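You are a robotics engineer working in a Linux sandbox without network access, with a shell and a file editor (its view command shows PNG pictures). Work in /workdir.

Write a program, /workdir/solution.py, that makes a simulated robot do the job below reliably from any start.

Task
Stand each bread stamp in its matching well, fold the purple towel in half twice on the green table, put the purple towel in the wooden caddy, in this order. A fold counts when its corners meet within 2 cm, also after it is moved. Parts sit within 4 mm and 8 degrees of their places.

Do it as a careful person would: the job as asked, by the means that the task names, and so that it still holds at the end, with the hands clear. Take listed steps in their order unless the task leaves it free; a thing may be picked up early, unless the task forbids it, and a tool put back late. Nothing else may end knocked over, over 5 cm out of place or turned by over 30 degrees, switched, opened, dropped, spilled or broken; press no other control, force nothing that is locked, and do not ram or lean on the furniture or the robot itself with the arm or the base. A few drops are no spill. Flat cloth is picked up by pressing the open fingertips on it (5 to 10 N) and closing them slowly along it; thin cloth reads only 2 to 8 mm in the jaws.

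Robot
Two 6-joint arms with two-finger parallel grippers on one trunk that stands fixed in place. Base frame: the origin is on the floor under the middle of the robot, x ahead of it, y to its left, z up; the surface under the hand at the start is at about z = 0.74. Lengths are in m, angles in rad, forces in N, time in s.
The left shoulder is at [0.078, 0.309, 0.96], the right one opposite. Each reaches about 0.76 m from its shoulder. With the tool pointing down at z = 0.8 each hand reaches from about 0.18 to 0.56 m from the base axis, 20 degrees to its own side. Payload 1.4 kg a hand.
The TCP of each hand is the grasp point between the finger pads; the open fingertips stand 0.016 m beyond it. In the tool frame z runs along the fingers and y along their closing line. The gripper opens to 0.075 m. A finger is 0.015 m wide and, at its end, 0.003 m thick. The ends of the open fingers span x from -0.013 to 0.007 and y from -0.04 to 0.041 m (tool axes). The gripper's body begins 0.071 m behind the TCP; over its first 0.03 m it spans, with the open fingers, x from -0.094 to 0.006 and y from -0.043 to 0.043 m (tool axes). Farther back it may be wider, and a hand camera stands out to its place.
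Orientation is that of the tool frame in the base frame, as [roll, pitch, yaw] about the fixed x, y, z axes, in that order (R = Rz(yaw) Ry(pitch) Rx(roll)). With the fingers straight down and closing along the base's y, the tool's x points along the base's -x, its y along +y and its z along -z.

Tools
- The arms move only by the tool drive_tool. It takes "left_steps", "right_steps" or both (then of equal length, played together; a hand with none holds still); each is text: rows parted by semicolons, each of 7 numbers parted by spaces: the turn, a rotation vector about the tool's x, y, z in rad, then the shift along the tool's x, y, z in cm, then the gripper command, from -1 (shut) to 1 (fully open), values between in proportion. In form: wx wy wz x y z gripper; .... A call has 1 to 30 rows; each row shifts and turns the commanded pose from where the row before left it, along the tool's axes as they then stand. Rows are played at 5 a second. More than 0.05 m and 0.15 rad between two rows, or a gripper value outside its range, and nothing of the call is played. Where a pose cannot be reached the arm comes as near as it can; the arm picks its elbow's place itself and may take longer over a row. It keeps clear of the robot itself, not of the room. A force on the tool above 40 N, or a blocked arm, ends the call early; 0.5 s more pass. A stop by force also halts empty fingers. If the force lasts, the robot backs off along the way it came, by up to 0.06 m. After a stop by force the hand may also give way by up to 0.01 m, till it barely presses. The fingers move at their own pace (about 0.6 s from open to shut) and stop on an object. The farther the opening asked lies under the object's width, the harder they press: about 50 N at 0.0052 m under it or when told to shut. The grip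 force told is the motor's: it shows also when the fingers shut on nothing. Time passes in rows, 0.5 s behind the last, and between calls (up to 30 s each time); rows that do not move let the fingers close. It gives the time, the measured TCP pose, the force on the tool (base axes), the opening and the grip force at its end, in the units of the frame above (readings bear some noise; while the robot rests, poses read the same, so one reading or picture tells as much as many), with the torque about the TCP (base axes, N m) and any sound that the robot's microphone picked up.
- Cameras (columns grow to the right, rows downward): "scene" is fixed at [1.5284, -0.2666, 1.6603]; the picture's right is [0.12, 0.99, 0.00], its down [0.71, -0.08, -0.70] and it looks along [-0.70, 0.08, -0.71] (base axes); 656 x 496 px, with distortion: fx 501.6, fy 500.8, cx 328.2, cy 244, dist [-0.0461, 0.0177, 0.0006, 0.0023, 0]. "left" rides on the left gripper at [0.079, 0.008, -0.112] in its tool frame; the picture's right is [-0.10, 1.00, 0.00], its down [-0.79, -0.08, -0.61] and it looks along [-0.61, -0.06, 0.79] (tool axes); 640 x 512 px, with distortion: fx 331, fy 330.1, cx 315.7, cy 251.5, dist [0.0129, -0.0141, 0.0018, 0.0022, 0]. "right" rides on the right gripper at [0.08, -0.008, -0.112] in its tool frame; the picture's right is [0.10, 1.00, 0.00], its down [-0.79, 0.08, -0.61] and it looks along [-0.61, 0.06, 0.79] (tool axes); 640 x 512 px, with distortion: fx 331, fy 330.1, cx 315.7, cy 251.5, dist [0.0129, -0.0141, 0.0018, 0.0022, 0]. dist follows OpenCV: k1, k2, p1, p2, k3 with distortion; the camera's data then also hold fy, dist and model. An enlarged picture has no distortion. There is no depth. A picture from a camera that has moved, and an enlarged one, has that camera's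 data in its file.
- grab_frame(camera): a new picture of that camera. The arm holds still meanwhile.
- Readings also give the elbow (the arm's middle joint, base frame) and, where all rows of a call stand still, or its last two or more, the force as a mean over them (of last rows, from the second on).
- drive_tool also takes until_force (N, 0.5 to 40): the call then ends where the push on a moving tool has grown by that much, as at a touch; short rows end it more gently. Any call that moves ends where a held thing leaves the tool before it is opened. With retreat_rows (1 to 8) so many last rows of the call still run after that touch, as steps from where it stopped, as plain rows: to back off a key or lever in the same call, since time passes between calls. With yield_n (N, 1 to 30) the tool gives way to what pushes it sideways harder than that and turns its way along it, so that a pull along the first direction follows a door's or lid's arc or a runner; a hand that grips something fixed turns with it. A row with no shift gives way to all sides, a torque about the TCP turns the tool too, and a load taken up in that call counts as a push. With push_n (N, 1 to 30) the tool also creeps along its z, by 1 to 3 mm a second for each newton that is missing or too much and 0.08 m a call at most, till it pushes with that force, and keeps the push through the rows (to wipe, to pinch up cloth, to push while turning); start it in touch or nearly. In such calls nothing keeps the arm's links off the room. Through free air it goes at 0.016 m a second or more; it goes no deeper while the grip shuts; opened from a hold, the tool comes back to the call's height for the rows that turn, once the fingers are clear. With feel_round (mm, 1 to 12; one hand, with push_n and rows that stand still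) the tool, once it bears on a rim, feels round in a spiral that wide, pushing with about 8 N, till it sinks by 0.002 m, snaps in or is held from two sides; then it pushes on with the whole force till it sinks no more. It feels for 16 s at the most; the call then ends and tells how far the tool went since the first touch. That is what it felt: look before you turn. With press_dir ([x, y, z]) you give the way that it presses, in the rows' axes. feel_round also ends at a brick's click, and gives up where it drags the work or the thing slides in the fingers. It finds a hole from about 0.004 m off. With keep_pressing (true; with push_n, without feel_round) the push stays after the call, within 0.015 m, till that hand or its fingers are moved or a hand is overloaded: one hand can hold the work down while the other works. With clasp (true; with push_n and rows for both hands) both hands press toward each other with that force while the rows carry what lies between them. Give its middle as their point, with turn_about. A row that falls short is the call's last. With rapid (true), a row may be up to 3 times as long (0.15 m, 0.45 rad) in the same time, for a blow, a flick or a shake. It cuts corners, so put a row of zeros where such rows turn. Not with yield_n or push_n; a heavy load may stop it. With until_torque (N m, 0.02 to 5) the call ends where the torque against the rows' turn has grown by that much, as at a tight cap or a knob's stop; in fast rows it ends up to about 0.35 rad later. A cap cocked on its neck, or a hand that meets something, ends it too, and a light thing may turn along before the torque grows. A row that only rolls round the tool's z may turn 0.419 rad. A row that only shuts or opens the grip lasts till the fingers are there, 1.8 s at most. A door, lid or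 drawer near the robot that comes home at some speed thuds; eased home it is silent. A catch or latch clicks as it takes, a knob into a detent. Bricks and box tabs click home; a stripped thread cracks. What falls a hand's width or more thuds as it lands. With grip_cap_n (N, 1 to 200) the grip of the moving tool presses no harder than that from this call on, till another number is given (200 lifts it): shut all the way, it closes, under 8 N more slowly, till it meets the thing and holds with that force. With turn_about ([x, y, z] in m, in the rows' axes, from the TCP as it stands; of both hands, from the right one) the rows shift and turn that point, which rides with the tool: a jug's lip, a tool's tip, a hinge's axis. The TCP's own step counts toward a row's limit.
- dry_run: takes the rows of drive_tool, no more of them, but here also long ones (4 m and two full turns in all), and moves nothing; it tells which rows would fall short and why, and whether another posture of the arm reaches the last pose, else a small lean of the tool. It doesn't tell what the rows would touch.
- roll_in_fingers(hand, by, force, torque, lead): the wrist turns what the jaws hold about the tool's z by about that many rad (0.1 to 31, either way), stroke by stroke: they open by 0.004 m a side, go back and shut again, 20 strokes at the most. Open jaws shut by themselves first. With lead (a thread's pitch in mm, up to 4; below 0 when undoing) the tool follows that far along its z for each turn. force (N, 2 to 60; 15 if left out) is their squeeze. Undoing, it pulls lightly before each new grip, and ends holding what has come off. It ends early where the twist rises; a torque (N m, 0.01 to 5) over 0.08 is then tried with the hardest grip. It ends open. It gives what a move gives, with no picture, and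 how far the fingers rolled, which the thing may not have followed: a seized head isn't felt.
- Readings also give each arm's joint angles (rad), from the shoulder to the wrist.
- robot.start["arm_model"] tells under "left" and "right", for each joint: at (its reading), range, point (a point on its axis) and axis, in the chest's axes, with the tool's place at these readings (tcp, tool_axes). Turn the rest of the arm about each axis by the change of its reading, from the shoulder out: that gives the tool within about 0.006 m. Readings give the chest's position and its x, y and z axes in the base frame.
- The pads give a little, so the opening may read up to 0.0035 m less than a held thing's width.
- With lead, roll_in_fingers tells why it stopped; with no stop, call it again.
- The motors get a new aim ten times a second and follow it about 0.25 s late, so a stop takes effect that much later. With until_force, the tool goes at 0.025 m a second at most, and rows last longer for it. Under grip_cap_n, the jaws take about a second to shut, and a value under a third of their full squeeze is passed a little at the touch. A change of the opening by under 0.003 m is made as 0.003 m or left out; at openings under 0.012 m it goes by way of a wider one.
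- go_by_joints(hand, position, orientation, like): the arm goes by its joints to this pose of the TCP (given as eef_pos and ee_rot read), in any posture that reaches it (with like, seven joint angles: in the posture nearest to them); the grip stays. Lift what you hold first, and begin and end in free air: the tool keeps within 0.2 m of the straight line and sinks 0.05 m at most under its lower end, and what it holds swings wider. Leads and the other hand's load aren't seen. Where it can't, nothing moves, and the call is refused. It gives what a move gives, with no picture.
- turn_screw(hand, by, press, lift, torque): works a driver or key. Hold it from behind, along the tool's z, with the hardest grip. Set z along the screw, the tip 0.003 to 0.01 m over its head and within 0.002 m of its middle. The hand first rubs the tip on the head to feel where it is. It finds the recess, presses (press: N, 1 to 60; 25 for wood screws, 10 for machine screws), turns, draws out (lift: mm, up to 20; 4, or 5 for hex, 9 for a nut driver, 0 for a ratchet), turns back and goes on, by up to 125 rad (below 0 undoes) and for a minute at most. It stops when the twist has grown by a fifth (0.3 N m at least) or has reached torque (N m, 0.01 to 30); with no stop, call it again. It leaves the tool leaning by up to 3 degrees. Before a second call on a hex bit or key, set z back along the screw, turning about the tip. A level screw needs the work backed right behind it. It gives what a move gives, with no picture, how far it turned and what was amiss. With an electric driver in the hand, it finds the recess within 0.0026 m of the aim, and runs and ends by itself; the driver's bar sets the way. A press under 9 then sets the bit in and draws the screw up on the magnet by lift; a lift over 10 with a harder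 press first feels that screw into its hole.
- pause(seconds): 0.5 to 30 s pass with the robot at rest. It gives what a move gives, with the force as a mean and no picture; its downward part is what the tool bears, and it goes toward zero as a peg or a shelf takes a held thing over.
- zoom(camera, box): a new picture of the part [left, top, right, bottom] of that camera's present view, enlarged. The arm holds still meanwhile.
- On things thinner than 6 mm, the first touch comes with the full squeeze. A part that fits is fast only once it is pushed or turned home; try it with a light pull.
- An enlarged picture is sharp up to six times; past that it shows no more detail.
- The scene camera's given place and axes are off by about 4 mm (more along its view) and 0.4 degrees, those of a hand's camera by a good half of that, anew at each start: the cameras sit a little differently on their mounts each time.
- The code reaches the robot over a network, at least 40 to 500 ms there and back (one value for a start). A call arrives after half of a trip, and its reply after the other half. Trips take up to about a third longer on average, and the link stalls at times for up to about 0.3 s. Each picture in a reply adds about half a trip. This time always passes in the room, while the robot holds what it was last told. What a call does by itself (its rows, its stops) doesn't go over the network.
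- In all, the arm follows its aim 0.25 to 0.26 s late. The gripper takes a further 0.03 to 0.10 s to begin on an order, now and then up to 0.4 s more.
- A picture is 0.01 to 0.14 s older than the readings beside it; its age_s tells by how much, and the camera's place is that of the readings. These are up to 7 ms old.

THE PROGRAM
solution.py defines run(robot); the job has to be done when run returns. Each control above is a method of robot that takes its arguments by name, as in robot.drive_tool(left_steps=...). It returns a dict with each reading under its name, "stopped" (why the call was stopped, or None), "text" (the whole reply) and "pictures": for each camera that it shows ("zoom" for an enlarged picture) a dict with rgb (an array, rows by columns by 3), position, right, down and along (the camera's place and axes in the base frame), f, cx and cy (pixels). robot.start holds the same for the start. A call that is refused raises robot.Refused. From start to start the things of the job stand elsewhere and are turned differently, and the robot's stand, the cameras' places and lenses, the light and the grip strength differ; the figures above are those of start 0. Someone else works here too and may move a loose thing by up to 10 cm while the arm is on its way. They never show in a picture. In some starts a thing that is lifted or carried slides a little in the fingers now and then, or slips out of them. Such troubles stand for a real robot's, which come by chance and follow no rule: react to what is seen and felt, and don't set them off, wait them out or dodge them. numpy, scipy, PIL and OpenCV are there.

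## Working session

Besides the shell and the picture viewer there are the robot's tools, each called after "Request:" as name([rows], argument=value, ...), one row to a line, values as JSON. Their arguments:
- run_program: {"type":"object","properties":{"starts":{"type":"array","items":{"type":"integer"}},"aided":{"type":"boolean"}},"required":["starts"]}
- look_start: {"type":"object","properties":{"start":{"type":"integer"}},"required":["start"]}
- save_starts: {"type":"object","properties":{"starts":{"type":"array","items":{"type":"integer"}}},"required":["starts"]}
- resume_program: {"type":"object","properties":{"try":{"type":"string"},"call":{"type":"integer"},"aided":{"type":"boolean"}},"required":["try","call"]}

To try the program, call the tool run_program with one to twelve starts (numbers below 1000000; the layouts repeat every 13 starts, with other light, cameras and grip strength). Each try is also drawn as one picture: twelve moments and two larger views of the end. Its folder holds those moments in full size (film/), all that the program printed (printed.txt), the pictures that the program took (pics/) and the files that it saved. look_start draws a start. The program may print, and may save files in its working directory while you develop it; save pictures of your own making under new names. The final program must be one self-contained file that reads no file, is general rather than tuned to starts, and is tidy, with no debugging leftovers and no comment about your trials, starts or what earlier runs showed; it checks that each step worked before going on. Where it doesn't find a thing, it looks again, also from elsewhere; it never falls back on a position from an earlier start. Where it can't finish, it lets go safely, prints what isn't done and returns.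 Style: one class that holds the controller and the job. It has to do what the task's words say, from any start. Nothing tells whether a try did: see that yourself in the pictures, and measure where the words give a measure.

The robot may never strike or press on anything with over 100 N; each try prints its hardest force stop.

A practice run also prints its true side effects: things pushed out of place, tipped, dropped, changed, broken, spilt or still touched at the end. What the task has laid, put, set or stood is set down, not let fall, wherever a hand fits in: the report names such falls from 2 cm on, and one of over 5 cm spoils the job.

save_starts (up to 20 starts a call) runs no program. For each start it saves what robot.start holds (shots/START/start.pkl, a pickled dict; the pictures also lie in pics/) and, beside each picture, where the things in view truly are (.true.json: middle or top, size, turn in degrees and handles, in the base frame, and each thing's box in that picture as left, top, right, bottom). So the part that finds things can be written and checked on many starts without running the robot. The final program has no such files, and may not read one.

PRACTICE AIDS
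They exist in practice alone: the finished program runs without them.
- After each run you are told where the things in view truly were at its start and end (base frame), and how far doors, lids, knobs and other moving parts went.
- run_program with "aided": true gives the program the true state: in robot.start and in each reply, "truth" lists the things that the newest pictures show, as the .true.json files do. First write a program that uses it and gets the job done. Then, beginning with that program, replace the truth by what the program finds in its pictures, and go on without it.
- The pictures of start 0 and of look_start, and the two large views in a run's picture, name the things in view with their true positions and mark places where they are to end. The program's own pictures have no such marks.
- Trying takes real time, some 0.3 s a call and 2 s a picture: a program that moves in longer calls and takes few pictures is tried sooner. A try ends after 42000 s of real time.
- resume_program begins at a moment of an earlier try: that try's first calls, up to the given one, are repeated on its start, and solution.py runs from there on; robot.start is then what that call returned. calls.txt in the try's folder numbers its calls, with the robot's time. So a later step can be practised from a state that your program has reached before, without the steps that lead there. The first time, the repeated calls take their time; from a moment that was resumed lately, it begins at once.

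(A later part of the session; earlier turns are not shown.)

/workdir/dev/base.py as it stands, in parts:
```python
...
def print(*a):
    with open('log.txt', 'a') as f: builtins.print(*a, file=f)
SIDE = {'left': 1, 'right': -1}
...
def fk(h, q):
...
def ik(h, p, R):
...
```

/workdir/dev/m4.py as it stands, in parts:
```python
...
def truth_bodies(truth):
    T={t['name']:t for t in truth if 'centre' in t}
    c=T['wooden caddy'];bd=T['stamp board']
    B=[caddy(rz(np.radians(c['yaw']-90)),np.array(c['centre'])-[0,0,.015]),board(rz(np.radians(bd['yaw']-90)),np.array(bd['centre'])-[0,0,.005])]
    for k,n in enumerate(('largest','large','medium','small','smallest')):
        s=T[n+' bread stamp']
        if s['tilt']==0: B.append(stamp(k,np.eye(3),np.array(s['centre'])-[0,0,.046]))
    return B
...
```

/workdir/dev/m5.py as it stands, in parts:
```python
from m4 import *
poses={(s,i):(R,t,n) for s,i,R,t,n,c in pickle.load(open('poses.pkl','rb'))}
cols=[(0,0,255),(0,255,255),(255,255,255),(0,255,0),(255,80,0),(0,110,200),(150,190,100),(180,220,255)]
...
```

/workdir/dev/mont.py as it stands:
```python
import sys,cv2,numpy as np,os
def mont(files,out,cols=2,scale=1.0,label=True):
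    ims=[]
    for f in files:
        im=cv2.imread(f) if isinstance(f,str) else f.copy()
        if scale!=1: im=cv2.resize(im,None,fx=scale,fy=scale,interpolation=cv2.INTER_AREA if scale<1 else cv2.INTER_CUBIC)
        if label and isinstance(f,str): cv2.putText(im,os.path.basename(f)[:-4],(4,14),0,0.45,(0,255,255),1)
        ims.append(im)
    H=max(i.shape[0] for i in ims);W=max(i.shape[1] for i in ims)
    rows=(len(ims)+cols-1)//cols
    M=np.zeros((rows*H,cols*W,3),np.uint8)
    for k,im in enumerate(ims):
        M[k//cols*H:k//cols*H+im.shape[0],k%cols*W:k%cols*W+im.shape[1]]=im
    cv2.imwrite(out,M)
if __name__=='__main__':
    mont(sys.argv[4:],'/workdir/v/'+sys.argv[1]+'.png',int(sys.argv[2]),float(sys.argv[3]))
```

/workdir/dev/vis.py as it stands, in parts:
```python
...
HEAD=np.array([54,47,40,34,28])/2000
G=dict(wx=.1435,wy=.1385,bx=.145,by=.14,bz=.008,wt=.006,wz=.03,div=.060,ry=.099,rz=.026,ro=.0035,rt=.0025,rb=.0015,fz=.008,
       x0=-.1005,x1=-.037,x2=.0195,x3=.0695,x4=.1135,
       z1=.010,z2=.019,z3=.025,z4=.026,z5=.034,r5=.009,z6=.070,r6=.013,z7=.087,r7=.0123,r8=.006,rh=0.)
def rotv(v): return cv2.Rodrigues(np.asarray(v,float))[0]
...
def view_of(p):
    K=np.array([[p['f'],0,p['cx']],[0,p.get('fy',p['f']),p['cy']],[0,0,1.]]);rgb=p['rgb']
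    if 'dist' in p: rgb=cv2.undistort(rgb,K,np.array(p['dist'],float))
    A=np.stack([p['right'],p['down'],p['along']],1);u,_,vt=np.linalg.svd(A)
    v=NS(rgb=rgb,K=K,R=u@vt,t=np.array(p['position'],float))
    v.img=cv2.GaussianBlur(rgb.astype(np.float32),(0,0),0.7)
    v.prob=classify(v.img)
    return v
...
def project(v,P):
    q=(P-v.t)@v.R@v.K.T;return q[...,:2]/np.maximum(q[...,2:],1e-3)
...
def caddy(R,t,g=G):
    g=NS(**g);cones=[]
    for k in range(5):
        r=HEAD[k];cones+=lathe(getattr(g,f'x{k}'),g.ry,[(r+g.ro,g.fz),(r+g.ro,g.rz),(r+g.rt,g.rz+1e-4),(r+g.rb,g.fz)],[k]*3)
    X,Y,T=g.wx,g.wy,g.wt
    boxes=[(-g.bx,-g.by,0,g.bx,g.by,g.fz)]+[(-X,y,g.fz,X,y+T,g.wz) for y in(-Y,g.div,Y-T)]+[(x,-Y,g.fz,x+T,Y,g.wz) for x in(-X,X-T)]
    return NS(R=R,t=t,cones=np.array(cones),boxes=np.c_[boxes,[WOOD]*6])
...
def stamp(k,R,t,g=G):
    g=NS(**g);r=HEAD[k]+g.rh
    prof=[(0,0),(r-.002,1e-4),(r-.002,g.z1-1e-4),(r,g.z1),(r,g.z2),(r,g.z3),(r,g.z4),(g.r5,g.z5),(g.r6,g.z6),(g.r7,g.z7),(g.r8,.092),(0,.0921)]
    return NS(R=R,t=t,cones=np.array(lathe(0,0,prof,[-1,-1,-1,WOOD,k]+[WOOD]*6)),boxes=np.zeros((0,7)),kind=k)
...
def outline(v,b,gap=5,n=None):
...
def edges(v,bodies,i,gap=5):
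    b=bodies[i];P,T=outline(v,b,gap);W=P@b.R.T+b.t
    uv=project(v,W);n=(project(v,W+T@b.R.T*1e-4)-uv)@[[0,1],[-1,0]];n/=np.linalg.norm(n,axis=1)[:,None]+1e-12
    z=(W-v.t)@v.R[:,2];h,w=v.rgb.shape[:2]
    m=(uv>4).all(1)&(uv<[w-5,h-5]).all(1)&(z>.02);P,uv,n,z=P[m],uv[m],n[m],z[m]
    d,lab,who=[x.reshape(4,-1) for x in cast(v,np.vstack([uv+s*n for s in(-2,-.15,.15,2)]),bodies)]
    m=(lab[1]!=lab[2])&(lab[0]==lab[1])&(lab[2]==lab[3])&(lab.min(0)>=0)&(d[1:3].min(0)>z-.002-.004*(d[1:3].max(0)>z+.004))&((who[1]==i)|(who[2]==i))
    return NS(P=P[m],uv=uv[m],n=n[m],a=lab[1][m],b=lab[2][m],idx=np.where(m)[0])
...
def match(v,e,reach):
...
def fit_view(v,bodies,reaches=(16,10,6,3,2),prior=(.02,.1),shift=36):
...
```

View /workdir/v/a.png

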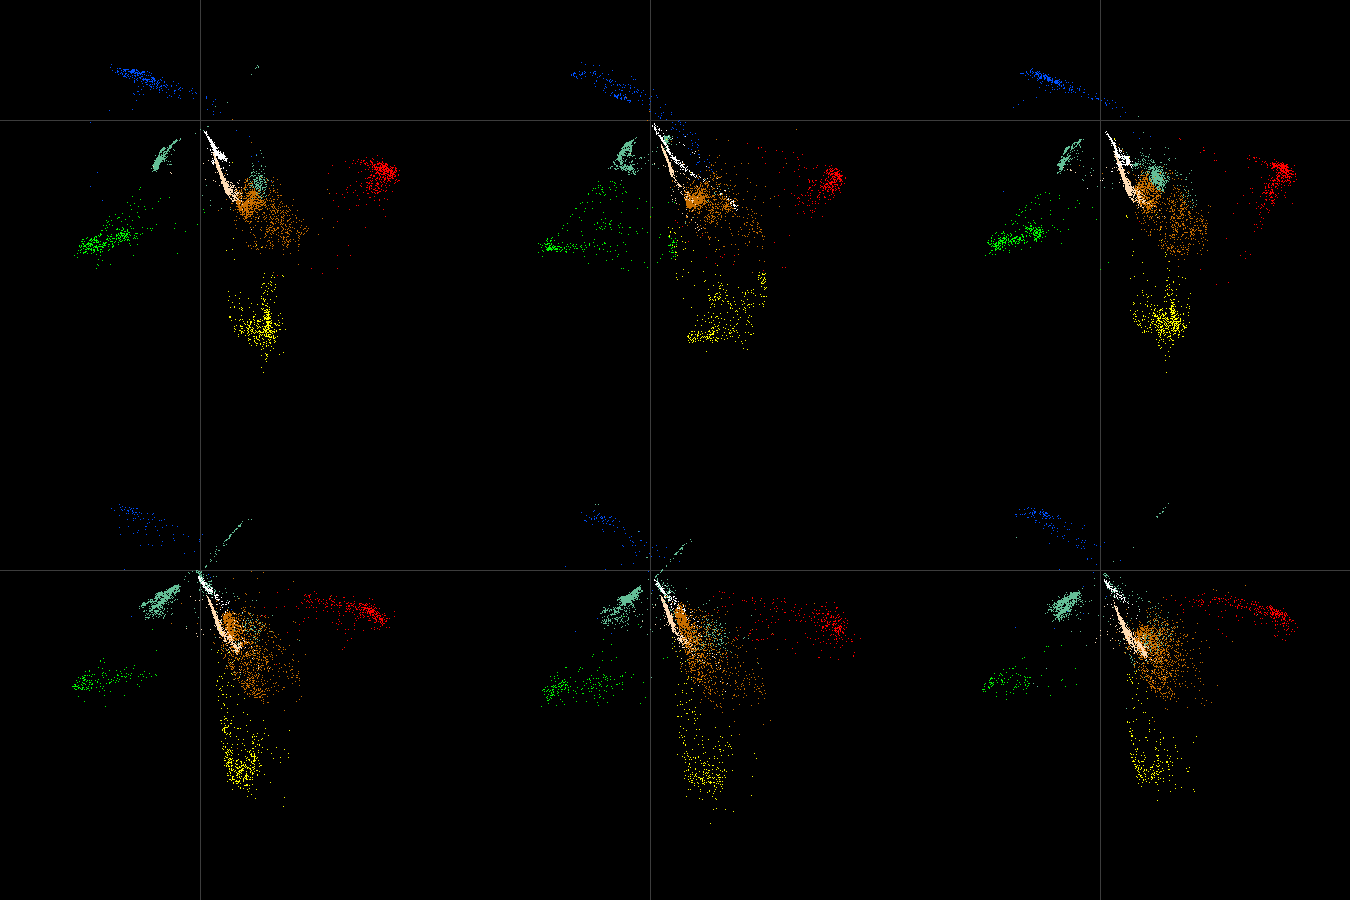

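Request:
run_program(starts=[0,2,3,4,5,6,7,8,10,11,12,19], aided=true)

```text
start 0: the program ran to its end; ended at 10 s after 10 calls; force stops 0; side effects: none; picture: runs/007_start0/film.png
truly, at the start (base frame, m): wooden caddy middle [0.476, 0.097, 0.755], turned 89.0 degrees; smallest bread stamp middle [0.487, 0.3, 0.796], turned 90.0 degrees; small bread stamp middle [0.647, 0.314, 0.796], turned 8.0 degrees; medium bread stamp middle [0.314, 0.441, 0.757], turned -160.0 degrees; large bread stamp middle [0.426, 0.3, 0.796], turned 90.0 degrees; largest bread stamp middle [0.559, 0.333, 0.796], turned -11.0 degrees; purple towel middle [0.459, -0.414, 0.74], its own corners [[0.664, -0.215, 0.741], [0.353, -0.155, 0.742], [0.262, -0.606, 0.741], [0.573, -0.655, 0.715]], 100% lying open; green table top [0.67, -0.03, 0.74], turned 90.0 degrees; wooden caddy top [0.476, 0.061, 0.748], turned 89.0 degrees; stamp board middle [0.49, 0.3, 0.745], turned 90.0 degrees
truly, at the end (base frame, m): wooden caddy middle [0.476, 0.097, 0.755], turned 89.0 degrees; smallest bread stamp middle [0.487, 0.3, 0.796], turned 90.0 degrees; small bread stamp middle [0.647, 0.314, 0.796], turned 8.0 degrees; medium bread stamp middle [0.314, 0.441, 0.757], turned -160.0 degrees; large bread stamp middle [0.426, 0.3, 0.796], turned 90.0 degrees; largest bread stamp middle [0.559, 0.333, 0.796], turned -11.0 degrees; purple towel middle [0.459, -0.414, 0.74], its own corners [[0.664, -0.215, 0.741], [0.353, -0.155, 0.742], [0.262, -0.606, 0.741], [0.573, -0.655, 0.715]], 100% lying open; green table top [0.67, -0.03, 0.74], turned 90.0 degrees; wooden caddy top [0.476, 0.061, 0.748], turned 89.0 degrees; stamp board middle [0.49, 0.3, 0.745], turned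 90.0 degrees

start 2: the program ran to its end; ended at 11 s after 10 calls; force stops 0; side effects: none; picture: runs/007_start2/film.png
truly, at the start (base frame, m): wooden caddy middle [0.47, 0.19, 0.755], turned 90.0 degrees; smallest bread stamp middle [0.493, 0.374, 0.796], turned -91.0 degrees; small bread stamp middle [0.628, 0.4, 0.796], turned 91.0 degrees; medium bread stamp middle [0.335, 0.413, 0.796], turned -56.0 degrees; large bread stamp middle [0.475, 0.545, 0.759], turned 2.0 degrees; largest bread stamp middle [0.557, 0.398, 0.796], turned 91.0 degrees; purple towel middle [0.407, -0.353, 0.736], its own corners [[0.596, -0.141, 0.741], [0.281, -0.103, 0.742], [0.254, -0.528, 0.69], [0.537, -0.535, 0.675]], 93% lying open; green table top [0.67, 0.07, 0.74], turned 90.0 degrees; wooden caddy top [0.47, 0.154, 0.748], turned 90.0 degrees; stamp board middle [0.493, 0.397, 0.745], turned 91.0 degrees; iron heat dial middle [0.43, 0.965, 0.938], turned to 0.0 degrees (shut 0.0, open 270.0); iron middle [0.43, 0.95, 0.935], turned 90.0 degrees; creased white napkin middle [0.128, 0.951, 0.86], its own corners [[0.282, 0.813, 0.86], [0.285, 1.075, 0.86], [-0.018, 1.083, 0.86], [-0.021, 0.821, 0.86]], 100% lying open
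truly, at the end (base frame, m): wooden caddy middle [0.47, 0.19, 0.755], turned 90.0 degrees; smallest bread stamp middle [0.493, 0.374, 0.796], turned -91.0 degrees; small bread stamp middle [0.628, 0.4, 0.796], turned 91.0 degrees; medium bread stamp middle [0.335, 0.413, 0.796], turned -56.0 degrees; large bread stamp middle [0.475, 0.545, 0.759], turned 2.0 degrees; largest bread stamp middle [0.557, 0.398, 0.796], turned 91.0 degrees; purple towel middle [0.407, -0.353, 0.736], its own corners [[0.596, -0.141, 0.741], [0.281, -0.103, 0.742], [0.254, -0.528, 0.69], [0.537, -0.535, 0.675]], 93% lying open; green table top [0.67, 0.07, 0.74], turned 90.0 degrees; wooden caddy top [0.47, 0.154, 0.748], turned 90.0 degrees; stamp board middle [0.493, 0.397, 0.745], turned 91.0 degrees
truly, parts that move: iron heat dial turns from 0 (shut) to 270 (open) degrees: 0 at the start, 0 to 0 on the way, 0 at the end

start 3: the program ran to its end; ended at 9 s after 10 calls; force stops 0; side effects: none; picture: runs/007_start3/film.png
truly, at the start (base frame, m): wooden caddy middle [0.52, 0.24, 0.755], turned 90.0 degrees; smallest bread stamp middle [0.529, 0.481, 0.796], turned -83.0 degrees; small bread stamp middle [0.684, 0.419, 0.796], turned -176.0 degrees; medium bread stamp middle [0.406, 0.456, 0.796], turned 90.0 degrees; large bread stamp middle [0.476, 0.455, 0.796], turned 90.0 degrees; largest bread stamp middle [0.604, 0.455, 0.796], turned 90.0 degrees; purple towel middle [0.464, -0.297, 0.737], its own corners [[0.656, -0.088, 0.741], [0.342, -0.045, 0.742], [0.288, -0.501, 0.713], [0.589, -0.495, 0.679]], 95% lying open; green table top [0.72, 0.12, 0.74], turned 90.0 degrees; wooden caddy top [0.52, 0.204, 0.748], turned 90.0 degrees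; stamp board middle [0.54, 0.455, 0.745], turned 90.0 degrees
truly, at the end (base frame, m): wooden caddy middle [0.52, 0.24, 0.755], turned 90.0 degrees; smallest bread stamp middle [0.529, 0.481, 0.796], turned -83.0 degrees; small bread stamp middle [0.684, 0.419, 0.796], turned -176.0 degrees; medium bread stamp middle [0.406, 0.456, 0.796], turned 90.0 degrees; large bread stamp middle [0.476, 0.455, 0.796], turned 90.0 degrees; largest bread stamp middle [0.604, 0.455, 0.796], turned 90.0 degrees; purple towel middle [0.464, -0.297, 0.737], its own corners [[0.656, -0.088, 0.741], [0.342, -0.045, 0.742], [0.288, -0.501, 0.713], [0.589, -0.495, 0.679]], 95% lying open; green table top [0.72, 0.12, 0.74], turned 90.0 degrees; wooden caddy top [0.52, 0.204, 0.748], turned 90.0 degrees; stamp board middle [0.54, 0.455, 0.745], turned 90.0 degrees

start 4: the program ran to its end; ended at 8 s after 10 calls; force stops 0; side effects: none; picture: runs/007_start4/film.png
truly, at the start (base frame, m): wooden caddy middle [0.47, 0.19, 0.755], turned 90.0 degrees; smallest bread stamp middle [0.479, 0.393, 0.796], turned 92.0 degrees; small bread stamp middle [0.612, 0.427, 0.796], turned 101.0 degrees; medium bread stamp middle [0.342, 0.416, 0.796], turned -164.0 degrees; large bread stamp middle [0.418, 0.391, 0.796], turned 92.0 degrees; largest bread stamp middle [0.546, 0.395, 0.796], turned 92.0 degrees; purple towel middle [0.457, -0.304, 0.741], its own corners [[0.643, -0.087, 0.741], [0.329, -0.055, 0.742], [0.278, -0.513, 0.741], [0.593, -0.546, 0.74]], 100% lying open; green table top [0.67, 0.07, 0.74], turned 90.0 degrees; wooden caddy top [0.47, 0.154, 0.748], turned 90.0 degrees; stamp board middle [0.482, 0.393, 0.745], turned 92.0 degrees
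truly, at the end (base frame, m): wooden caddy middle [0.47, 0.19, 0.755], turned 90.0 degrees; smallest bread stamp middle [0.479, 0.393, 0.796], turned 92.0 degrees; small bread stamp middle [0.612, 0.427, 0.796], turned 101.0 degrees; medium bread stamp middle [0.342, 0.416, 0.796], turned -164.0 degrees; large bread stamp middle [0.418, 0.391, 0.796], turned 92.0 degrees; largest bread stamp middle [0.546, 0.395, 0.796], turned 92.0 degrees; purple towel middle [0.457, -0.304, 0.741], its own corners [[0.643, -0.087, 0.741], [0.329, -0.055, 0.742], [0.278, -0.513, 0.741], [0.593, -0.546, 0.74]], 100% lying open; green table top [0.67, 0.07, 0.74], turned 90.0 degrees; wooden caddy top [0.47, 0.154, 0.748], turned 90.0 degrees; stamp board middle [0.482, 0.393, 0.745], turned 92.0 degrees

start 5: the program ran to its end; ended at 9 s after 10 calls; force stops 0; side effects: none; picture: runs/007_start5/film.png
truly, at the start (base frame, m): wooden caddy middle [0.52, 0.24, 0.755], turned 90.0 degrees; smallest bread stamp middle [0.541, 0.426, 0.796], turned -157.0 degrees; small bread stamp middle [0.774, 0.491, 0.755], turned -108.0 degrees; medium bread stamp middle [0.383, 0.438, 0.796], turned 47.0 degrees; large bread stamp middle [0.475, 0.438, 0.796], turned -77.0 degrees; largest bread stamp middle [0.6, 0.453, 0.796], turned 92.0 degrees; purple towel middle [0.511, -0.275, 0.74], its own corners [[0.678, -0.043, 0.741], [0.361, -0.037, 0.742], [0.35, -0.497, 0.734], [0.667, -0.501, 0.73]], 100% lying open; green table top [0.72, 0.12, 0.74], turned 90.0 degrees; wooden caddy top [0.52, 0.204, 0.748], turned 90.0 degrees; stamp board middle [0.536, 0.451, 0.745], turned 92.0 degrees
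truly, at the end (base frame, m): wooden caddy middle [0.52, 0.24, 0.755], turned 90.0 degrees; smallest bread stamp middle [0.541, 0.426, 0.796], turned -157.0 degrees; small bread stamp middle [0.774, 0.491, 0.755], turned -108.0 degrees; medium bread stamp middle [0.383, 0.438, 0.796], turned 47.0 degrees; large bread stamp middle [0.475, 0.438, 0.796], turned -77.0 degrees; largest bread stamp middle [0.6, 0.453, 0.796], turned 92.0 degrees; purple towel middle [0.511, -0.275, 0.74], its own corners [[0.678, -0.043, 0.741], [0.361, -0.037, 0.742], [0.35, -0.497, 0.734], [0.667, -0.501, 0.73]], 100% lying open; green table top [0.72, 0.12, 0.74], turned 90.0 degrees; wooden caddy top [0.52, 0.204, 0.748], turned 90.0 degrees; stamp board middle [0.536, 0.451, 0.745], turned 92.0 degrees

start 6: the program ran to its end; ended at 9 s after 10 calls; force stops 0; side effects: none; picture: runs/007_start6/film.png
truly, at the start (base frame, m): wooden caddy middle [0.47, 0.14, 0.755], turned 90.0 degrees; smallest bread stamp middle [0.487, 0.35, 0.796], turned 90.0 degrees; small bread stamp middle [0.73, 0.277, 0.756], turned -111.0 degrees; medium bread stamp middle [0.34, 0.487, 0.757], turned -13.0 degrees; large bread stamp middle [0.426, 0.35, 0.796], turned 90.0 degrees; largest bread stamp middle [0.586, 0.412, 0.791], turned -72.0 degrees; purple towel middle [0.465, -0.375, 0.74], its own corners [[0.679, -0.186, 0.741], [0.371, -0.11, 0.742], [0.259, -0.558, 0.741], [0.566, -0.596, 0.693]], 100% lying open; green table top [0.67, 0.02, 0.74], turned 90.0 degrees; wooden caddy top [0.47, 0.104, 0.748], turned 90.0 degrees; stamp board middle [0.49, 0.35, 0.745], turned 90.0 degrees
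truly, at the end (base frame, m): wooden caddy middle [0.47, 0.14, 0.755], turned 90.0 degrees; smallest bread stamp middle [0.487, 0.35, 0.796], turned 90.0 degrees; small bread stamp middle [0.73, 0.277, 0.756], turned -111.0 degrees; medium bread stamp middle [0.34, 0.487, 0.757], turned -13.0 degrees; large bread stamp middle [0.426, 0.35, 0.796], turned 90.0 degrees; largest bread stamp middle [0.586, 0.412, 0.791], turned -72.0 degrees; purple towel middle [0.465, -0.375, 0.74], its own corners [[0.679, -0.186, 0.741], [0.371, -0.11, 0.742], [0.259, -0.558, 0.741], [0.566, -0.596, 0.693]], 100% lying open; green table top [0.67, 0.02, 0.74], turned 90.0 degrees; wooden caddy top [0.47, 0.104, 0.748], turned 90.0 degrees; stamp board middle [0.49, 0.35, 0.745], turned 90.0 degrees

start 7: the program ran to its end; ended at 7 s after 10 calls; force stops 0; side effects: none; picture: runs/007_start7/film.png
truly, at the start (base frame, m): wooden caddy middle [0.471, 0.199, 0.755], turned 89.0 degrees; smallest bread stamp middle [0.487, 0.4, 0.796], turned 90.0 degrees; small bread stamp middle [0.663, 0.519, 0.755], turned -4.0 degrees; medium bread stamp middle [0.356, 0.4, 0.796], turned 90.0 degrees; large bread stamp middle [0.426, 0.4, 0.796], turned 90.0 degrees; largest bread stamp middle [0.554, 0.4, 0.796], turned 90.0 degrees; purple towel middle [0.444, -0.341, 0.739], its own corners [[0.546, -0.075, 0.741], [0.242, -0.151, 0.726], [0.344, -0.547, 0.679], [0.651, -0.525, 0.741]], 98% lying open; green table top [0.67, 0.07, 0.74], turned 90.0 degrees; wooden caddy top [0.47, 0.163, 0.748], turned 89.0 degrees; stamp board middle [0.49, 0.4, 0.745], turned 90.0 degrees
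truly, at the end (base frame, m): wooden caddy middle [0.471, 0.199, 0.755], turned 89.0 degrees; smallest bread stamp middle [0.487, 0.4, 0.796], turned 90.0 degrees; small bread stamp middle [0.663, 0.519, 0.755], turned -4.0 degrees; medium bread stamp middle [0.356, 0.4, 0.796], turned 90.0 degrees; large bread stamp middle [0.426, 0.4, 0.796], turned 90.0 degrees; largest bread stamp middle [0.554, 0.4, 0.796], turned 90.0 degrees; purple towel middle [0.444, -0.341, 0.739], its own corners [[0.546, -0.075, 0.741], [0.242, -0.151, 0.726], [0.344, -0.547, 0.679], [0.651, -0.525, 0.741]], 98% lying open; green table top [0.67, 0.07, 0.74], turned 90.0 degrees; wooden caddy top [0.47, 0.163, 0.748], turned 89.0 degrees; stamp board middle [0.49, 0.4, 0.745], turned 90.0 degrees

start 8: the program ran to its end; ended at 10 s after 10 calls; force stops 0; side effects: none; picture: runs/007_start8/film.png
truly, at the start (base frame, m): wooden caddy middle [0.47, 0.19, 0.755], turned 90.0 degrees; smallest bread stamp middle [0.512, 0.374, 0.796], turned 83.0 degrees; small bread stamp middle [0.646, 0.4, 0.796], turned 55.0 degrees; medium bread stamp middle [0.35, 0.445, 0.796], turned -168.0 degrees; large bread stamp middle [0.456, 0.434, 0.796], turned 77.0 degrees; largest bread stamp middle [0.564, 0.435, 0.796], turned 93.0 degrees; purple towel middle [0.44, -0.336, 0.739], its own corners [[0.599, -0.099, 0.741], [0.282, -0.105, 0.742], [0.288, -0.546, 0.711], [0.603, -0.549, 0.717]], 99% lying open; green table top [0.67, 0.07, 0.74], turned 90.0 degrees; wooden caddy top [0.47, 0.154, 0.748], turned 90.0 degrees; stamp board middle [0.498, 0.409, 0.745], turned 88.0 degrees
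truly, at the end (base frame, m): wooden caddy middle [0.47, 0.19, 0.755], turned 90.0 degrees; smallest bread stamp middle [0.512, 0.374, 0.796], turned 83.0 degrees; small bread stamp middle [0.646, 0.4, 0.796], turned 55.0 degrees; medium bread stamp middle [0.35, 0.445, 0.796], turned -168.0 degrees; large bread stamp middle [0.456, 0.434, 0.796], turned 77.0 degrees; largest bread stamp middle [0.564, 0.435, 0.796], turned 93.0 degrees; purple towel middle [0.44, -0.336, 0.739], its own corners [[0.599, -0.099, 0.741], [0.282, -0.105, 0.742], [0.288, -0.546, 0.711], [0.603, -0.549, 0.717]], 99% lying open; green table top [0.67, 0.07, 0.74], turned 90.0 degrees; wooden caddy top [0.47, 0.154, 0.748], turned 90.0 degrees; stamp board middle [0.498, 0.409, 0.745], turned 88.0 degrees

start 10: the program ran to its end; ended at 9 s after 10 calls; force stops 0; side effects: none; picture: runs/007_start10/film.png
truly, at the start (base frame, m): wooden caddy middle [0.52, 0.19, 0.755], turned 90.0 degrees; smallest bread stamp middle [0.746, 0.449, 0.754], turned -86.0 degrees; small bread stamp middle [0.683, 0.369, 0.796], turned -169.0 degrees; medium bread stamp middle [0.367, 0.536, 0.757], turned -117.0 degrees; large bread stamp middle [0.476, 0.4, 0.796], turned 90.0 degrees; largest bread stamp middle [0.589, 0.459, 0.792], turned 58.0 degrees; purple towel middle [0.505, -0.321, 0.74], its own corners [[0.63, -0.064, 0.741], [0.316, -0.112, 0.742], [0.384, -0.554, 0.713], [0.697, -0.521, 0.741]], 100% lying open; green table top [0.72, 0.07, 0.74], turned 90.0 degrees; wooden caddy top [0.52, 0.154, 0.748], turned 90.0 degrees; stamp board middle [0.54, 0.4, 0.745], turned 90.0 degrees
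truly, at the end (base frame, m): wooden caddy middle [0.52, 0.19, 0.755], turned 90.0 degrees; smallest bread stamp middle [0.746, 0.449, 0.754], turned -86.0 degrees; small bread stamp middle [0.683, 0.369, 0.796], turned -169.0 degrees; medium bread stamp middle [0.367, 0.536, 0.757], turned -117.0 degrees; large bread stamp middle [0.476, 0.4, 0.796], turned 90.0 degrees; largest bread stamp middle [0.589, 0.459, 0.792], turned 58.0 degrees; purple towel middle [0.505, -0.321, 0.74], its own corners [[0.63, -0.064, 0.741], [0.316, -0.112, 0.742], [0.384, -0.554, 0.713], [0.697, -0.521, 0.741]], 100% lying open; green table top [0.72, 0.07, 0.74], turned 90.0 degrees; wooden caddy top [0.52, 0.154, 0.748], turned 90.0 degrees; stamp board middle [0.54, 0.4, 0.745], turned 90.0 degrees

start 11: the program ran to its end; ended at 10 s after 10 calls; force stops 0; side effects: none; picture: runs/007_start11/film.png
truly, at the start (base frame, m): wooden caddy middle [0.52, 0.19, 0.755], turned 90.0 degrees; smallest bread stamp middle [0.531, 0.396, 0.796], turned 90.0 degrees; small bread stamp middle [0.66, 0.511, 0.756], turned -175.0 degrees; medium bread stamp middle [0.385, 0.414, 0.796], turned -115.0 degrees; large bread stamp middle [0.47, 0.396, 0.796], turned 90.0 degrees; largest bread stamp middle [0.593, 0.375, 0.796], turned -87.0 degrees; purple towel middle [0.48, -0.318, 0.74], its own corners [[0.659, -0.096, 0.741], [0.343, -0.072, 0.742], [0.307, -0.532, 0.741], [0.622, -0.553, 0.73]], 100% lying open; green table top [0.72, 0.07, 0.74], turned 90.0 degrees; wooden caddy top [0.52, 0.154, 0.748], turned 90.0 degrees; stamp board middle [0.534, 0.396, 0.745], turned 90.0 degrees
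truly, at the end (base frame, m): wooden caddy middle [0.52, 0.19, 0.755], turned 90.0 degrees; smallest bread stamp middle [0.531, 0.396, 0.796], turned 90.0 degrees; small bread stamp middle [0.66, 0.511, 0.756], turned -175.0 degrees; medium bread stamp middle [0.385, 0.414, 0.796], turned -115.0 degrees; large bread stamp middle [0.47, 0.396, 0.796], turned 90.0 degrees; largest bread stamp middle [0.593, 0.375, 0.796], turned -87.0 degrees; purple towel middle [0.48, -0.318, 0.74], its own corners [[0.659, -0.096, 0.741], [0.343, -0.072, 0.742], [0.307, -0.532, 0.741], [0.622, -0.553, 0.73]], 100% lying open; green table top [0.72, 0.07, 0.74], turned 90.0 degrees; wooden caddy top [0.52, 0.154, 0.748], turned 90.0 degrees; stamp board middle [0.534, 0.396, 0.745], turned 90.0 degrees

start 12: the program ran to its end; ended at 8 s after 10 calls; force stops 0; side effects: none; picture: runs/007_start12/film.png
truly, at the start (base frame, m): wooden caddy middle [0.47, 0.14, 0.755], turned 90.0 degrees; smallest bread stamp middle [0.495, 0.346, 0.796], turned 87.0 degrees; small bread stamp middle [0.657, 0.445, 0.755], turned -15.0 degrees; medium bread stamp middle [0.348, 0.49, 0.757], turned 4.0 degrees; large bread stamp middle [0.435, 0.384, 0.796], turned 110.0 degrees; largest bread stamp middle [0.57, 0.37, 0.796], turned 2.0 degrees; purple towel middle [0.466, -0.408, 0.737], its own corners [[0.58, -0.149, 0.741], [0.269, -0.211, 0.742], [0.357, -0.593, 0.663], [0.666, -0.597, 0.728]], 94% lying open; green table top [0.67, 0.02, 0.74], turned 90.0 degrees; wooden caddy top [0.47, 0.104, 0.748], turned 90.0 degrees; stamp board middle [0.498, 0.346, 0.745], turned 87.0 degrees
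truly, at the end (base frame, m): wooden caddy middle [0.47, 0.14, 0.755], turned 90.0 degrees; smallest bread stamp middle [0.495, 0.346, 0.796], turned 87.0 degrees; small bread stamp middle [0.657, 0.445, 0.755], turned -15.0 degrees; medium bread stamp middle [0.348, 0.49, 0.757], turned 4.0 degrees; large bread stamp middle [0.435, 0.384, 0.796], turned 110.0 degrees; largest bread stamp middle [0.57, 0.37, 0.796], turned 2.0 degrees; purple towel middle [0.466, -0.408, 0.737], its own corners [[0.58, -0.149, 0.741], [0.269, -0.211, 0.742], [0.357, -0.593, 0.663], [0.666, -0.597, 0.728]], 94% lying open; green table top [0.67, 0.02, 0.74], turned 90.0 degrees; wooden caddy top [0.47, 0.104, 0.748], turned 90.0 degrees; stamp board middle [0.498, 0.346, 0.745], turned 87.0 degrees
truly, parts that move: iron heat dial turns from 0 (shut) to 270 (open) degrees: 0 at the start, 0 to 0 on the way, 0 at the end

start 19: the program ran to its end; ended at 7 s after 10 calls; force stops 0; side effects: none; picture: runs/007_start19/film.png
truly, at the start (base frame, m): wooden caddy middle [0.47, 0.14, 0.755], turned 90.0 degrees; smallest bread stamp middle [0.487, 0.35, 0.796], turned 90.0 degrees; small bread stamp middle [0.73, 0.277, 0.756], turned -111.0 degrees; medium bread stamp middle [0.34, 0.487, 0.757], turned -13.0 degrees; large bread stamp middle [0.426, 0.35, 0.796], turned 90.0 degrees; largest bread stamp middle [0.586, 0.412, 0.791], turned -72.0 degrees; purple towel middle [0.465, -0.375, 0.74], its own corners [[0.679, -0.186, 0.741], [0.371, -0.11, 0.742], [0.259, -0.558, 0.741], [0.566, -0.596, 0.693]], 100% lying open; green table top [0.67, 0.02, 0.74], turned 90.0 degrees; wooden caddy top [0.47, 0.104, 0.748], turned 90.0 degrees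; stamp board middle [0.49, 0.35, 0.745], turned 90.0 degrees
truly, at the end (base frame, m): wooden caddy middle [0.47, 0.14, 0.755], turned 90.0 degrees; smallest bread stamp middle [0.487, 0.35, 0.796], turned 90.0 degrees; small bread stamp middle [0.73, 0.277, 0.756], turned -111.0 degrees; medium bread stamp middle [0.34, 0.487, 0.757], turned -13.0 degrees; large bread stamp middle [0.426, 0.35, 0.796], turned 90.0 degrees; largest bread stamp middle [0.586, 0.412, 0.791], turned -72.0 degrees; purple towel middle [0.465, -0.375, 0.74], its own corners [[0.679, -0.186, 0.741], [0.371, -0.11, 0.742], [0.259, -0.558, 0.741], [0.566, -0.596, 0.693]], 100% lying open; green table top [0.67, 0.02, 0.74], turned 90.0 degrees; wooden caddy top [0.47, 0.104, 0.748], turned 90.0 degrees; stamp board middle [0.49, 0.35, 0.745], turned 90.0 degrees
```

```bash
cd /workdir/dev; cat > data.py <<'EOF'
from m4 import *
import glob
def sets(pat='00[67]'):
    for f in sorted(glob.glob(f'../runs/{pat}_start*/log.pkl')):
        log,truth=pickle.load(open(f,'rb'))
        yield f.split('/')[2],[p for p in log if 'rgb' in p],truth
EOF
cat > m6.py <<'EOF'
from data import *
import vis
g=dict(G);keys='wx wy bz wz ry rz ro rt rb x0 x1 x2 x3 x4 div wt'.split()
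V=[]
for name,pics,truth in sets():
    B=truth_bodies(truth)
    for i,p in enumerate(pics):
        if p['hand'] in('scene','right') or (name[:3]=='007' and i in (1,4,5)) or (name[:3]=='006' and i>8): continue
        v=view_of(p);v.prob=v.prob.astype(np.float16);v.zoom=p['hand']=='zoom';f=fit_view(v,B,prior=(.004,.01) if v.zoom else (.02,.1))
        if f.good.sum()>200: V.append((v,B,v.t.copy() if not v.zoom else np.array(p['position'])))
print(len(V))
keys.remove('bz')
for it,reach in enumerate((5,4,3,3,2,2)):
    H=np.eye(len(keys))/.003**2;gv=np.zeros(len(keys));tot=0;n=0
    for v,B,t0 in V:
        B[0]=caddy(B[0].R,B[0].t,g)
        fit_view(v,B,reaches=(reach,),shift=0,prior=(.002,.01) if v.zoom else (.02,.1))
        e=edges(v,B,0);goal,w=match(v,e,reach)
        def res(gg,x=np.zeros(6)):
            P=outline(v,caddy(B[0].R,B[0].t,gg))[0]
            if len(P)!=len(P0): return None
            u=NS(R=v.R@rotv(x[:3]),t=v.t+x[3:],K=v.K)
            return ((project(u,P[idx]@B[0].R.T+B[0].t)-goal)*e.n).sum(1)
        P0=outline(v,B[0])[0];idx=np.array([np.argmin(((P0-p)**2).sum(1)) for p in e.P])
        r=res(g);Jg=[res({**g,k:g[k]+1e-8}) for k in keys]
        if any(j is None for j in Jg): continue
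        Jg=(np.array(Jg)-r).T/1e-8;Jp=(np.array([res(g,x*1e-7) for x in np.eye(6)])-r).T/1e-7
        W=w**2/(1+(r/max(.5,reach/4))**2)
        Hp=Jp.T@(W[:,None]*Jp)+np.diag([0,0,0]+[1/.004**2 if v.zoom else 0]*3);C=Jg.T@(W[:,None]*Jp);Hi=np.linalg.inv(Hp)
        H+=Jg.T@(W[:,None]*Jg)-C@Hi@C.T;gv+=Jg.T@(W*r)-C@Hi@(Jp.T@(W*r));tot+=((abs(r)<.7)&(w>.5)).sum();n+=len(r)
    d=-np.linalg.solve(H,gv)
    for k,x in zip(keys,d): g[k]+=x
    print(tot,n,{k:round(g[k]*1000,2) for k in keys})
EOF
python m6.py | sed 's/np.float64//g'
```

```text
41
9570 18589 {'wx': (144.19), 'wy': (139.38), 'wz': (28.9), 'ry': (100.38), 'rz': (24.54), 'ro': (4.09), 'rt': (2.5), 'rb': (0.59), 'x0': (-102.31), 'x1': (-38.22), 'x2': (18.9), 'x3': (70.04), 'x4': (115.68), 'div': (61.47), 'wt': (6.27)}
13350 18569 {'wx': (144.61), 'wy': (139.86), 'wz': (28.84), 'ry': (100.88), 'rz': (24.54), 'ro': (4.3), 'rt': (2.5), 'rb': (0.59), 'x0': (-103.08), 'x1': (-38.61), 'x2': (18.81), 'x3': (70.29), 'x4': (116.31), 'div': (61.92), 'wt': (6.38)}
14799 18545 {'wx': (144.71), 'wy': (139.99), 'wz': (28.82), 'ry': (100.99), 'rz': (24.65), 'ro': (4.33), 'rt': (2.5), 'rb': (0.48), 'x0': (-103.33), 'x1': (-38.73), 'x2': (18.78), 'x3': (70.35), 'x4': (116.44), 'div': (61.99), 'wt': (6.44)}
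14982 18509 {'wx': (144.74), 'wy': (140.01), 'wz': (28.78), 'ry': (101.02), 'rz': (24.6), 'ro': (4.35), 'rt': (2.5), 'rb': (0.47), 'x0': (-103.39), 'x1': (-38.77), 'x2': (18.77), 'x3': (70.35), 'x4': (116.46), 'div': (62.02), 'wt': (6.46)}
15218 18525 {'wx': (144.73), 'wy': (140.01), 'wz': (28.77), 'ry': (101.03), 'rz': (24.6), 'ro': (4.35), 'rt': (2.5), 'rb': (0.47), 'x0': (-103.39), 'x1': (-38.78), 'x2': (18.77), 'x3': (70.36), 'x4': (116.47), 'div': (62.03), 'wt': (6.45)}
15223 18523 {'wx': (144.75), 'wy': (140.03), 'wz': (28.79), 'ry': (101.04), 'rz': (24.64), 'ro': (4.35), 'rt': (2.5), 'rb': (0.47), 'x0': (-103.4), 'x1': (-38.79), 'x2': (18.78), 'x3': (70.39), 'x4': (116.48), 'div': (62.04), 'wt': (6.45)}
```

```bash
cd /workdir/dev; python - <<'EOF'
s=open('vis.py').read()
s=s.replace("wx=.1435,wy=.1385,bx=.145,by=.14,bz=.008,wt=.006,wz=.03,div=.060,ry=.099,rz=.026,ro=.0035,rt=.0025,rb=.0015,fz=.008,","wx=.1448,wy=.14,bx=.145,by=.1401,bz=.008,wt=.0065,wz=.0288,div=.062,ry=.101,rz=.0246,ro=.0043,rt=.003,rb=.0005,fz=.008,")
s=s.replace("x0=-.1005,x1=-.037,x2=.0195,x3=.0695,x4=.1135","x0=-.1034,x1=-.0388,x2=.0188,x3=.0704,x4=.1165")
s+='''
def fit_body(views,bodies,i,put,x,sigma,reaches=(10,6,3,2)):
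    """put(x) places bodies[i]"""
    b=bodies[i];x0=np.array(x,float)
    for reach in reaches:
        put(x);M=[]
        for v in views:
            e=edges(v,bodies,i,3)
            if len(e.P)>3: M.append((v,e,*match(v,e,reach)))
        if not M: return None
        c=max(.5,reach/4)
        def raw(x):
            put(x);return np.concatenate([((project(v,e.P@b.R.T+b.t)-goal)*e.n).sum(1) for v,e,goal,w in M])
        w=np.concatenate([m[3] for m in M])
        def res(x):
            r=raw(x);return np.r_[w*np.sign(r)*c*np.sqrt(np.log1p((r/c)**2)),(x-x0)/sigma]
        x=least_squares(res,x,x_scale=.01,max_nfev=15).x
    r=raw(x);return NS(x=x,r=r,w=w,good=(w>.5)&(abs(r)<1),M=M)
'''
open('vis.py','w').write(s)
EOF
cat > m7.py <<'EOF'
from data import *
g=dict(G);keys='z2 z3 z4 z5 r5 z6 r6 z7 r7 r8 rh'.split()
V=[];poses={}
for name,pics,truth in sets():
    B=truth_bodies(truth)
    for i,p in enumerate(pics):
        if p['hand'] in('scene',): continue
        v=view_of(p);v.prob=v.prob.astype(np.float16);v.zoom=p['hand']=='zoom'
        if len(edges(v,B,0).P)<150: continue
        f=fit_view(v,B,prior=(.002,.01) if v.zoom else (.02,.1))
        poses[name,i]=(v.R,v.t,f.good.sum(),len(f.good),f.cov)
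        if f.good.sum()>250 and p['hand']!='right' and name[:3]=='007' and i>2: V.append((v,B))
pickle.dump(poses,open('poses.pkl','wb'))
print(len(V))
import copy
V=[(v,copy.deepcopy(B)) for v,B in V]
for it,reach in enumerate((5,4,3,2,2)):
    H=np.eye(len(keys))/.003**2;gv=np.zeros(len(keys));tot=0;n=0
    for v,B in V:
      for i in range(2,len(B)):
        b=B[i]=stamp(B[i].kind,B[i].R,B[i].t,g)
        def put(x): b.t=np.array(x)
        f=fit_body([v],B,i,put,b.t.copy(),np.array([.003,.003,.0005]),(reach+2,reach))
        if f is None or f.good.sum()<40: continue
        e=edges(v,B,i,3);goal,w=match(v,e,reach)
        P0=outline(v,b,3)[0];idx=e.idx;idx=np.array([np.argmin(((P0-p)**2).sum(1)) for p in e.P])
        def res(gg,x=np.zeros(3)):
            P=outline(v,stamp(b.kind,b.R,b.t,gg),3)[0]
            if len(P)!=len(P0): return None
            return ((project(v,P[idx]@b.R.T+b.t+x)-goal)*e.n).sum(1)
        r=res(g);Jg=[res({**g,k:g[k]+1e-8}) for k in keys]
        if any(j is None for j in Jg): continue
        Jg=(np.array(Jg)-r).T/1e-8;Jp=(np.array([res(g,x*1e-7) for x in np.eye(3)])-r).T/1e-7
        W=w**2/(1+(r/max(.5,reach/4))**2)
        Hp=Jp.T@(W[:,None]*Jp)+np.diag([1/.001**2,1/.001**2,1/.0003**2]);C=Jg.T@(W[:,None]*Jp);Hi=np.linalg.inv(Hp)
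        H+=Jg.T@(W[:,None]*Jg)-C@Hi@C.T;gv+=Jg.T@(W*r)-C@Hi@(Jp.T@(W*r));tot+=((abs(r)<.7)&(w>.5)).sum();n+=len(r)
    d=-np.linalg.solve(H,gv)
    for k,x in zip(keys,d): g[k]+=x
    g['z4']=max(g['z4'],g['z3']+2e-4)
    print(tot,n,{k:round(float(g[k])*1000,2) for k in keys})
EOF
python m7.py
cat > m8.py <<'EOF'
from data import *
from base import fk,ik,SIDE
import builtins;print=builtins.print
poses=pickle.load(open('poses.pkl','rb'))
def sagtorque(h,q):
    eps=1e-5;out=[]
    def U(q):
        p,R=fk(h,q);s=SIDE[h]
        e=0.264*np.cos(q[1]);a=q[1]+q[2]-np.pi/2;w=e-0.245*np.sin(a)+0.06*np.cos(a)
        return 9.81*(1.0*e/2+0.9*(e+w)/2+0.5*w+0.9*((p+R@[-0.04,0,-0.11])[2]-.96))
    return np.array([-(U(q+eps*d)-U(q))/eps for d in np.eye(6)])
for name,pics,truth in sets('006'):
  for h in('left','right'):
    D=[]
    for i,p in enumerate(pics):
        if p['hand']==h and (name,i) in poses and poses[name,i][2]>0.5*poses[name,i][3]:
            v=view_of(p);p0,R0=p['pose'];q=ik(h,p0,R0)[0];pf,Rf=fk(h,q)
            D.append((q,Rf.T@v.R,Rf.T@(v.t-pf),*poses[name,i],sagtorque(h,q)))
    for mode in ('off','off+sag','off+sag+mount'):
        def res(x,raw=False):
            out=[]
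            for q,Rc,tc,R,t,_,_,cov,tau in D:
                p,A=fk(h,q+x[:6]+(x[6:12]*tau if 'sag' in mode else 0))
                m=x[12:18] if 'mount' in mode else np.zeros(6)
                d=np.r_[Rot.from_matrix(R.T@A@Rc@rotv(m[:3])).as_rotvec(),p+A@(tc+m[3:])-t+x[18:21]]
                out.append(d if raw else np.linalg.cholesky(np.linalg.inv(cov+np.diag([.001]*3+[.0003]*3)**2)).T@d)
            return np.array(out) if raw else np.r_[np.concatenate(out),x[:6]/.05,x[6:12]/.02,x[12:15]/.004,x[15:18]/.002,x[18:21]/.0005]
        s=least_squares(res,np.zeros(21),loss='soft_l1');x=s.x;r=res(x,True)
        print(name,h,len(D),mode,'cost %.0f'%s.cost,'off',np.degrees(x[:6]).round(1),'sag',(x[6:12]*1000).round(1),'mnt',(x[12:18]*1000).round(1),'rms',np.degrees(r[:,:3].std(0)).round(2),(r[:,3:].std(0)*1000).round(1))
EOF
python m8.py
```

```text
32
7010 10286 {'z2': 18.44, 'z3': 25.45, 'z4': 26.09, 'z5': 35.66, 'r5': 8.65, 'z6': 69.9, 'r6': 13.16, 'z7': 86.68, 'r7': 12.34, 'r8': 6.64, 'rh': -0.07}
8093 10812 {'z2': 18.37, 'z3': 25.55, 'z4': 26.13, 'z5': 36.02, 'r5': 8.62, 'z6': 69.75, 'r6': 13.17, 'z7': 86.5, 'r7': 12.39, 'r8': 6.65, 'rh': -0.09}
8193 10843 {'z2': 18.35, 'z3': 25.57, 'z4': 26.14, 'z5': 36.07, 'r5': 8.61, 'z6': 69.71, 'r6': 13.17, 'z7': 86.44, 'r7': 12.4, 'r8': 6.66, 'rh': -0.08}
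8147 10791 {'z2': 18.33, 'z3': 25.57, 'z4': 26.15, 'z5': 36.09, 'r5': 8.61, 'z6': 69.66, 'r6': 13.17, 'z7': 86.43, 'r7': 12.41, 'r8': 6.66, 'rh': -0.08}
8139 10776 {'z2': 18.32, 'z3': 25.56, 'z4': 26.17, 'z5': 36.12, 'r5': 8.62, 'z6': 69.63, 'r6': 13.16, 'z7': 86.41, 'r7': 12.41, 'r8': 6.66, 'rh': -0.08}
006_start1 left 14 off cost 115 off [-0.   0.1 -0.1 -0.7 -0.4  1.6] sag [ 0. -0. -0. -0.  0.  0.] mnt [-0.  0.  0.  0.  0. -0.] rms [0.56 0.19 0.2 ] [1.2 2.7 2.6]
006_start1 left 14 off+sag cost 111 off [-0.  -0.3  1.2 -0.7 -0.3  1.6] sag [ 0.   0.6 -4.7  7.8 -5.9 10.9] mnt [-0.  0. -0. -0.  0.  0.] rms [0.57 0.18 0.2 ] [1.2 2.8 2.7]
006_start1 left 14 off+sag+mount cost 81 off [-0.1  0.3 -0.3 -0.5 -0.4  1.4] sag [ 0.   0.   0.7  2.6 -5.7 11.9] mnt [-5.9  3.6  2.9  3.  -0.6 -1.3] rms [0.4  0.25 0.18] [1.4 1.9 2.3]
006_start1 right 10 off cost 48 off [-1.   0.6 -0.5  1.7 -1.1  2.8] sag [ 0. -0.  0.  0.  0. -0.] mnt [-0.  0.  0.  0. -0.  0.] rms [0.17 0.14 0.2 ] [1.4 2.9 3.3]
006_start1 right 10 off+sag cost 40 off [-1.1  0.   2.6  1.2 -1.1  2.7] sag [  0.    0.8 -10.1  21.9  -0.    7. ] mnt [-0. -0.  0.  0. -0. -0.] rms [0.21 0.17 0.15] [1.7 3.2 3.4]
006_start1 right 10 off+sag+mount cost 33 off [-1.   0.2  1.7  1.4 -1.   2.8] sag [ 0.   0.7 -7.9 25.  -3.6  4.7] mnt [-1.6 -1.7 -0.8  1.9 -0.3 -0.1] rms [0.19 0.14 0.12] [0.9 2.9 3.3]
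006_start15 left 14 off cost 129 off [ 0.1 -0.3 -0.3  0.2 -0.4 -1.6] sag [-0. -0.  0.  0.  0. -0.] mnt [ 0. -0. -0. -0.  0. -0.] rms [0.4  0.2  0.27] [1.1 2.6 1.9]
006_start15 left 14 off+sag cost 101 off [ 0.  -1.3  0.8 -0.1 -0.4 -1.7] sag [ 0.   1.5 -2.5 20.9 14.  -3.4] mnt [-0. -0. -0.  0. -0. -0.] rms [0.4  0.26 0.31] [0.9 2.8 1.9]
006_start15 left 14 off+sag+mount cost 74 off [-0.1 -0.8  0.9 -0.6 -0.4 -1.8] sag [-0.   1.4 -1.2 15.  -1.   6. ] mnt [-5.4 -0.9 -0.8  0.7  0.5 -4.1] rms [0.33 0.19 0.22] [0.7 2.  1.8]
006_start15 right 10 off cost 66 off [-0.   0.5 -0.8  0.4  0.2 -3.1] sag [0. 0. 0. 0. 0. 0.] mnt [-0.  0.  0.  0.  0.  0.] rms [0.31 0.34 0.24] [3.5 2.1 2.4]
006_start15 right 10 off+sag cost 47 off [ 0.1 -0.7 -1.2 -0.1  0.4 -2.9] sag [  0.    1.3   4.8   3.9 -14.5   8.6] mnt [ 0. -0. -0. -0.  0.  0.] rms [0.25 0.33 0.16] [3.4 2.4 2.6]
006_start15 right 10 off+sag+mount cost 44 off [ 0.1 -0.6 -1.2 -0.3  0.3 -2.9] sag [  0.    1.3   5.5  -0.9 -17.8   7.3] mnt [ 3.  -0.1 -0.7 -0.3  0.5 -2.2] rms [0.23 0.35 0.19] [3.4 2.1 2.4]
006_start9 left 14 off cost 122 off [-0.5 -0.4  0.3  1.8 -1.1 -2.4] sag [ 0.  0. -0. -0. -0.  0.] mnt [ 0.  0.  0. -0. -0. -0.] rms [0.45 0.42 0.36] [2.3 3.2 0.9]
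006_start9 left 14 off+sag cost 109 off [-0.4 -1.1  0.7  1.6 -1.1 -2.3] sag [-0.   0.9 -0.4 13.3 21.6  2.8] mnt [-0.  0. -0.  0. -0. -0.] rms [0.44 0.43 0.36] [2.4 3.4 0.9]
006_start9 left 14 off+sag+mount cost 87 off [-0.5  0.   2.6  1.7 -1.2 -2.3] sag [-0.  -0.  -8.5 16.   3.4 10. ] mnt [-8.2  1.9  1.4  2.2  0.8 -2. ] rms [0.37 0.32 0.22] [1.7 2.6 0.9]
006_start9 right 10 off cost 70 off [ 0.5 -0.  -0.2 -1.4  1.9  0.4] sag [-0. -0.  0.  0. -0. -0.] mnt [-0. -0.  0. -0. -0.  0.] rms [0.19 0.18 0.11] [0.8 1.3 1.6]
006_start9 right 10 off+sag cost 54 off [ 0.8 -2.3  0.  -2.   2.   0.7] sag [ 0.   2.7  4.3  2.   6.1 -2.4] mnt [ 0. -0. -0. -0.  0.  0.] rms [0.2  0.17 0.12] [0.9 1.7 1.5]
006_start9 right 10 off+sag+mount cost 44 off [ 0.9 -1.6  0.3 -2.2  1.9  0.8] sag [ 0.   2.2  3.4 -0.6 -1.3 -1.4] mnt [-2.9 -3.9 -3.9  1.   1.5 -4.2] rms [0.22 0.13 0.12] [0.8 1.1 2. ]
```

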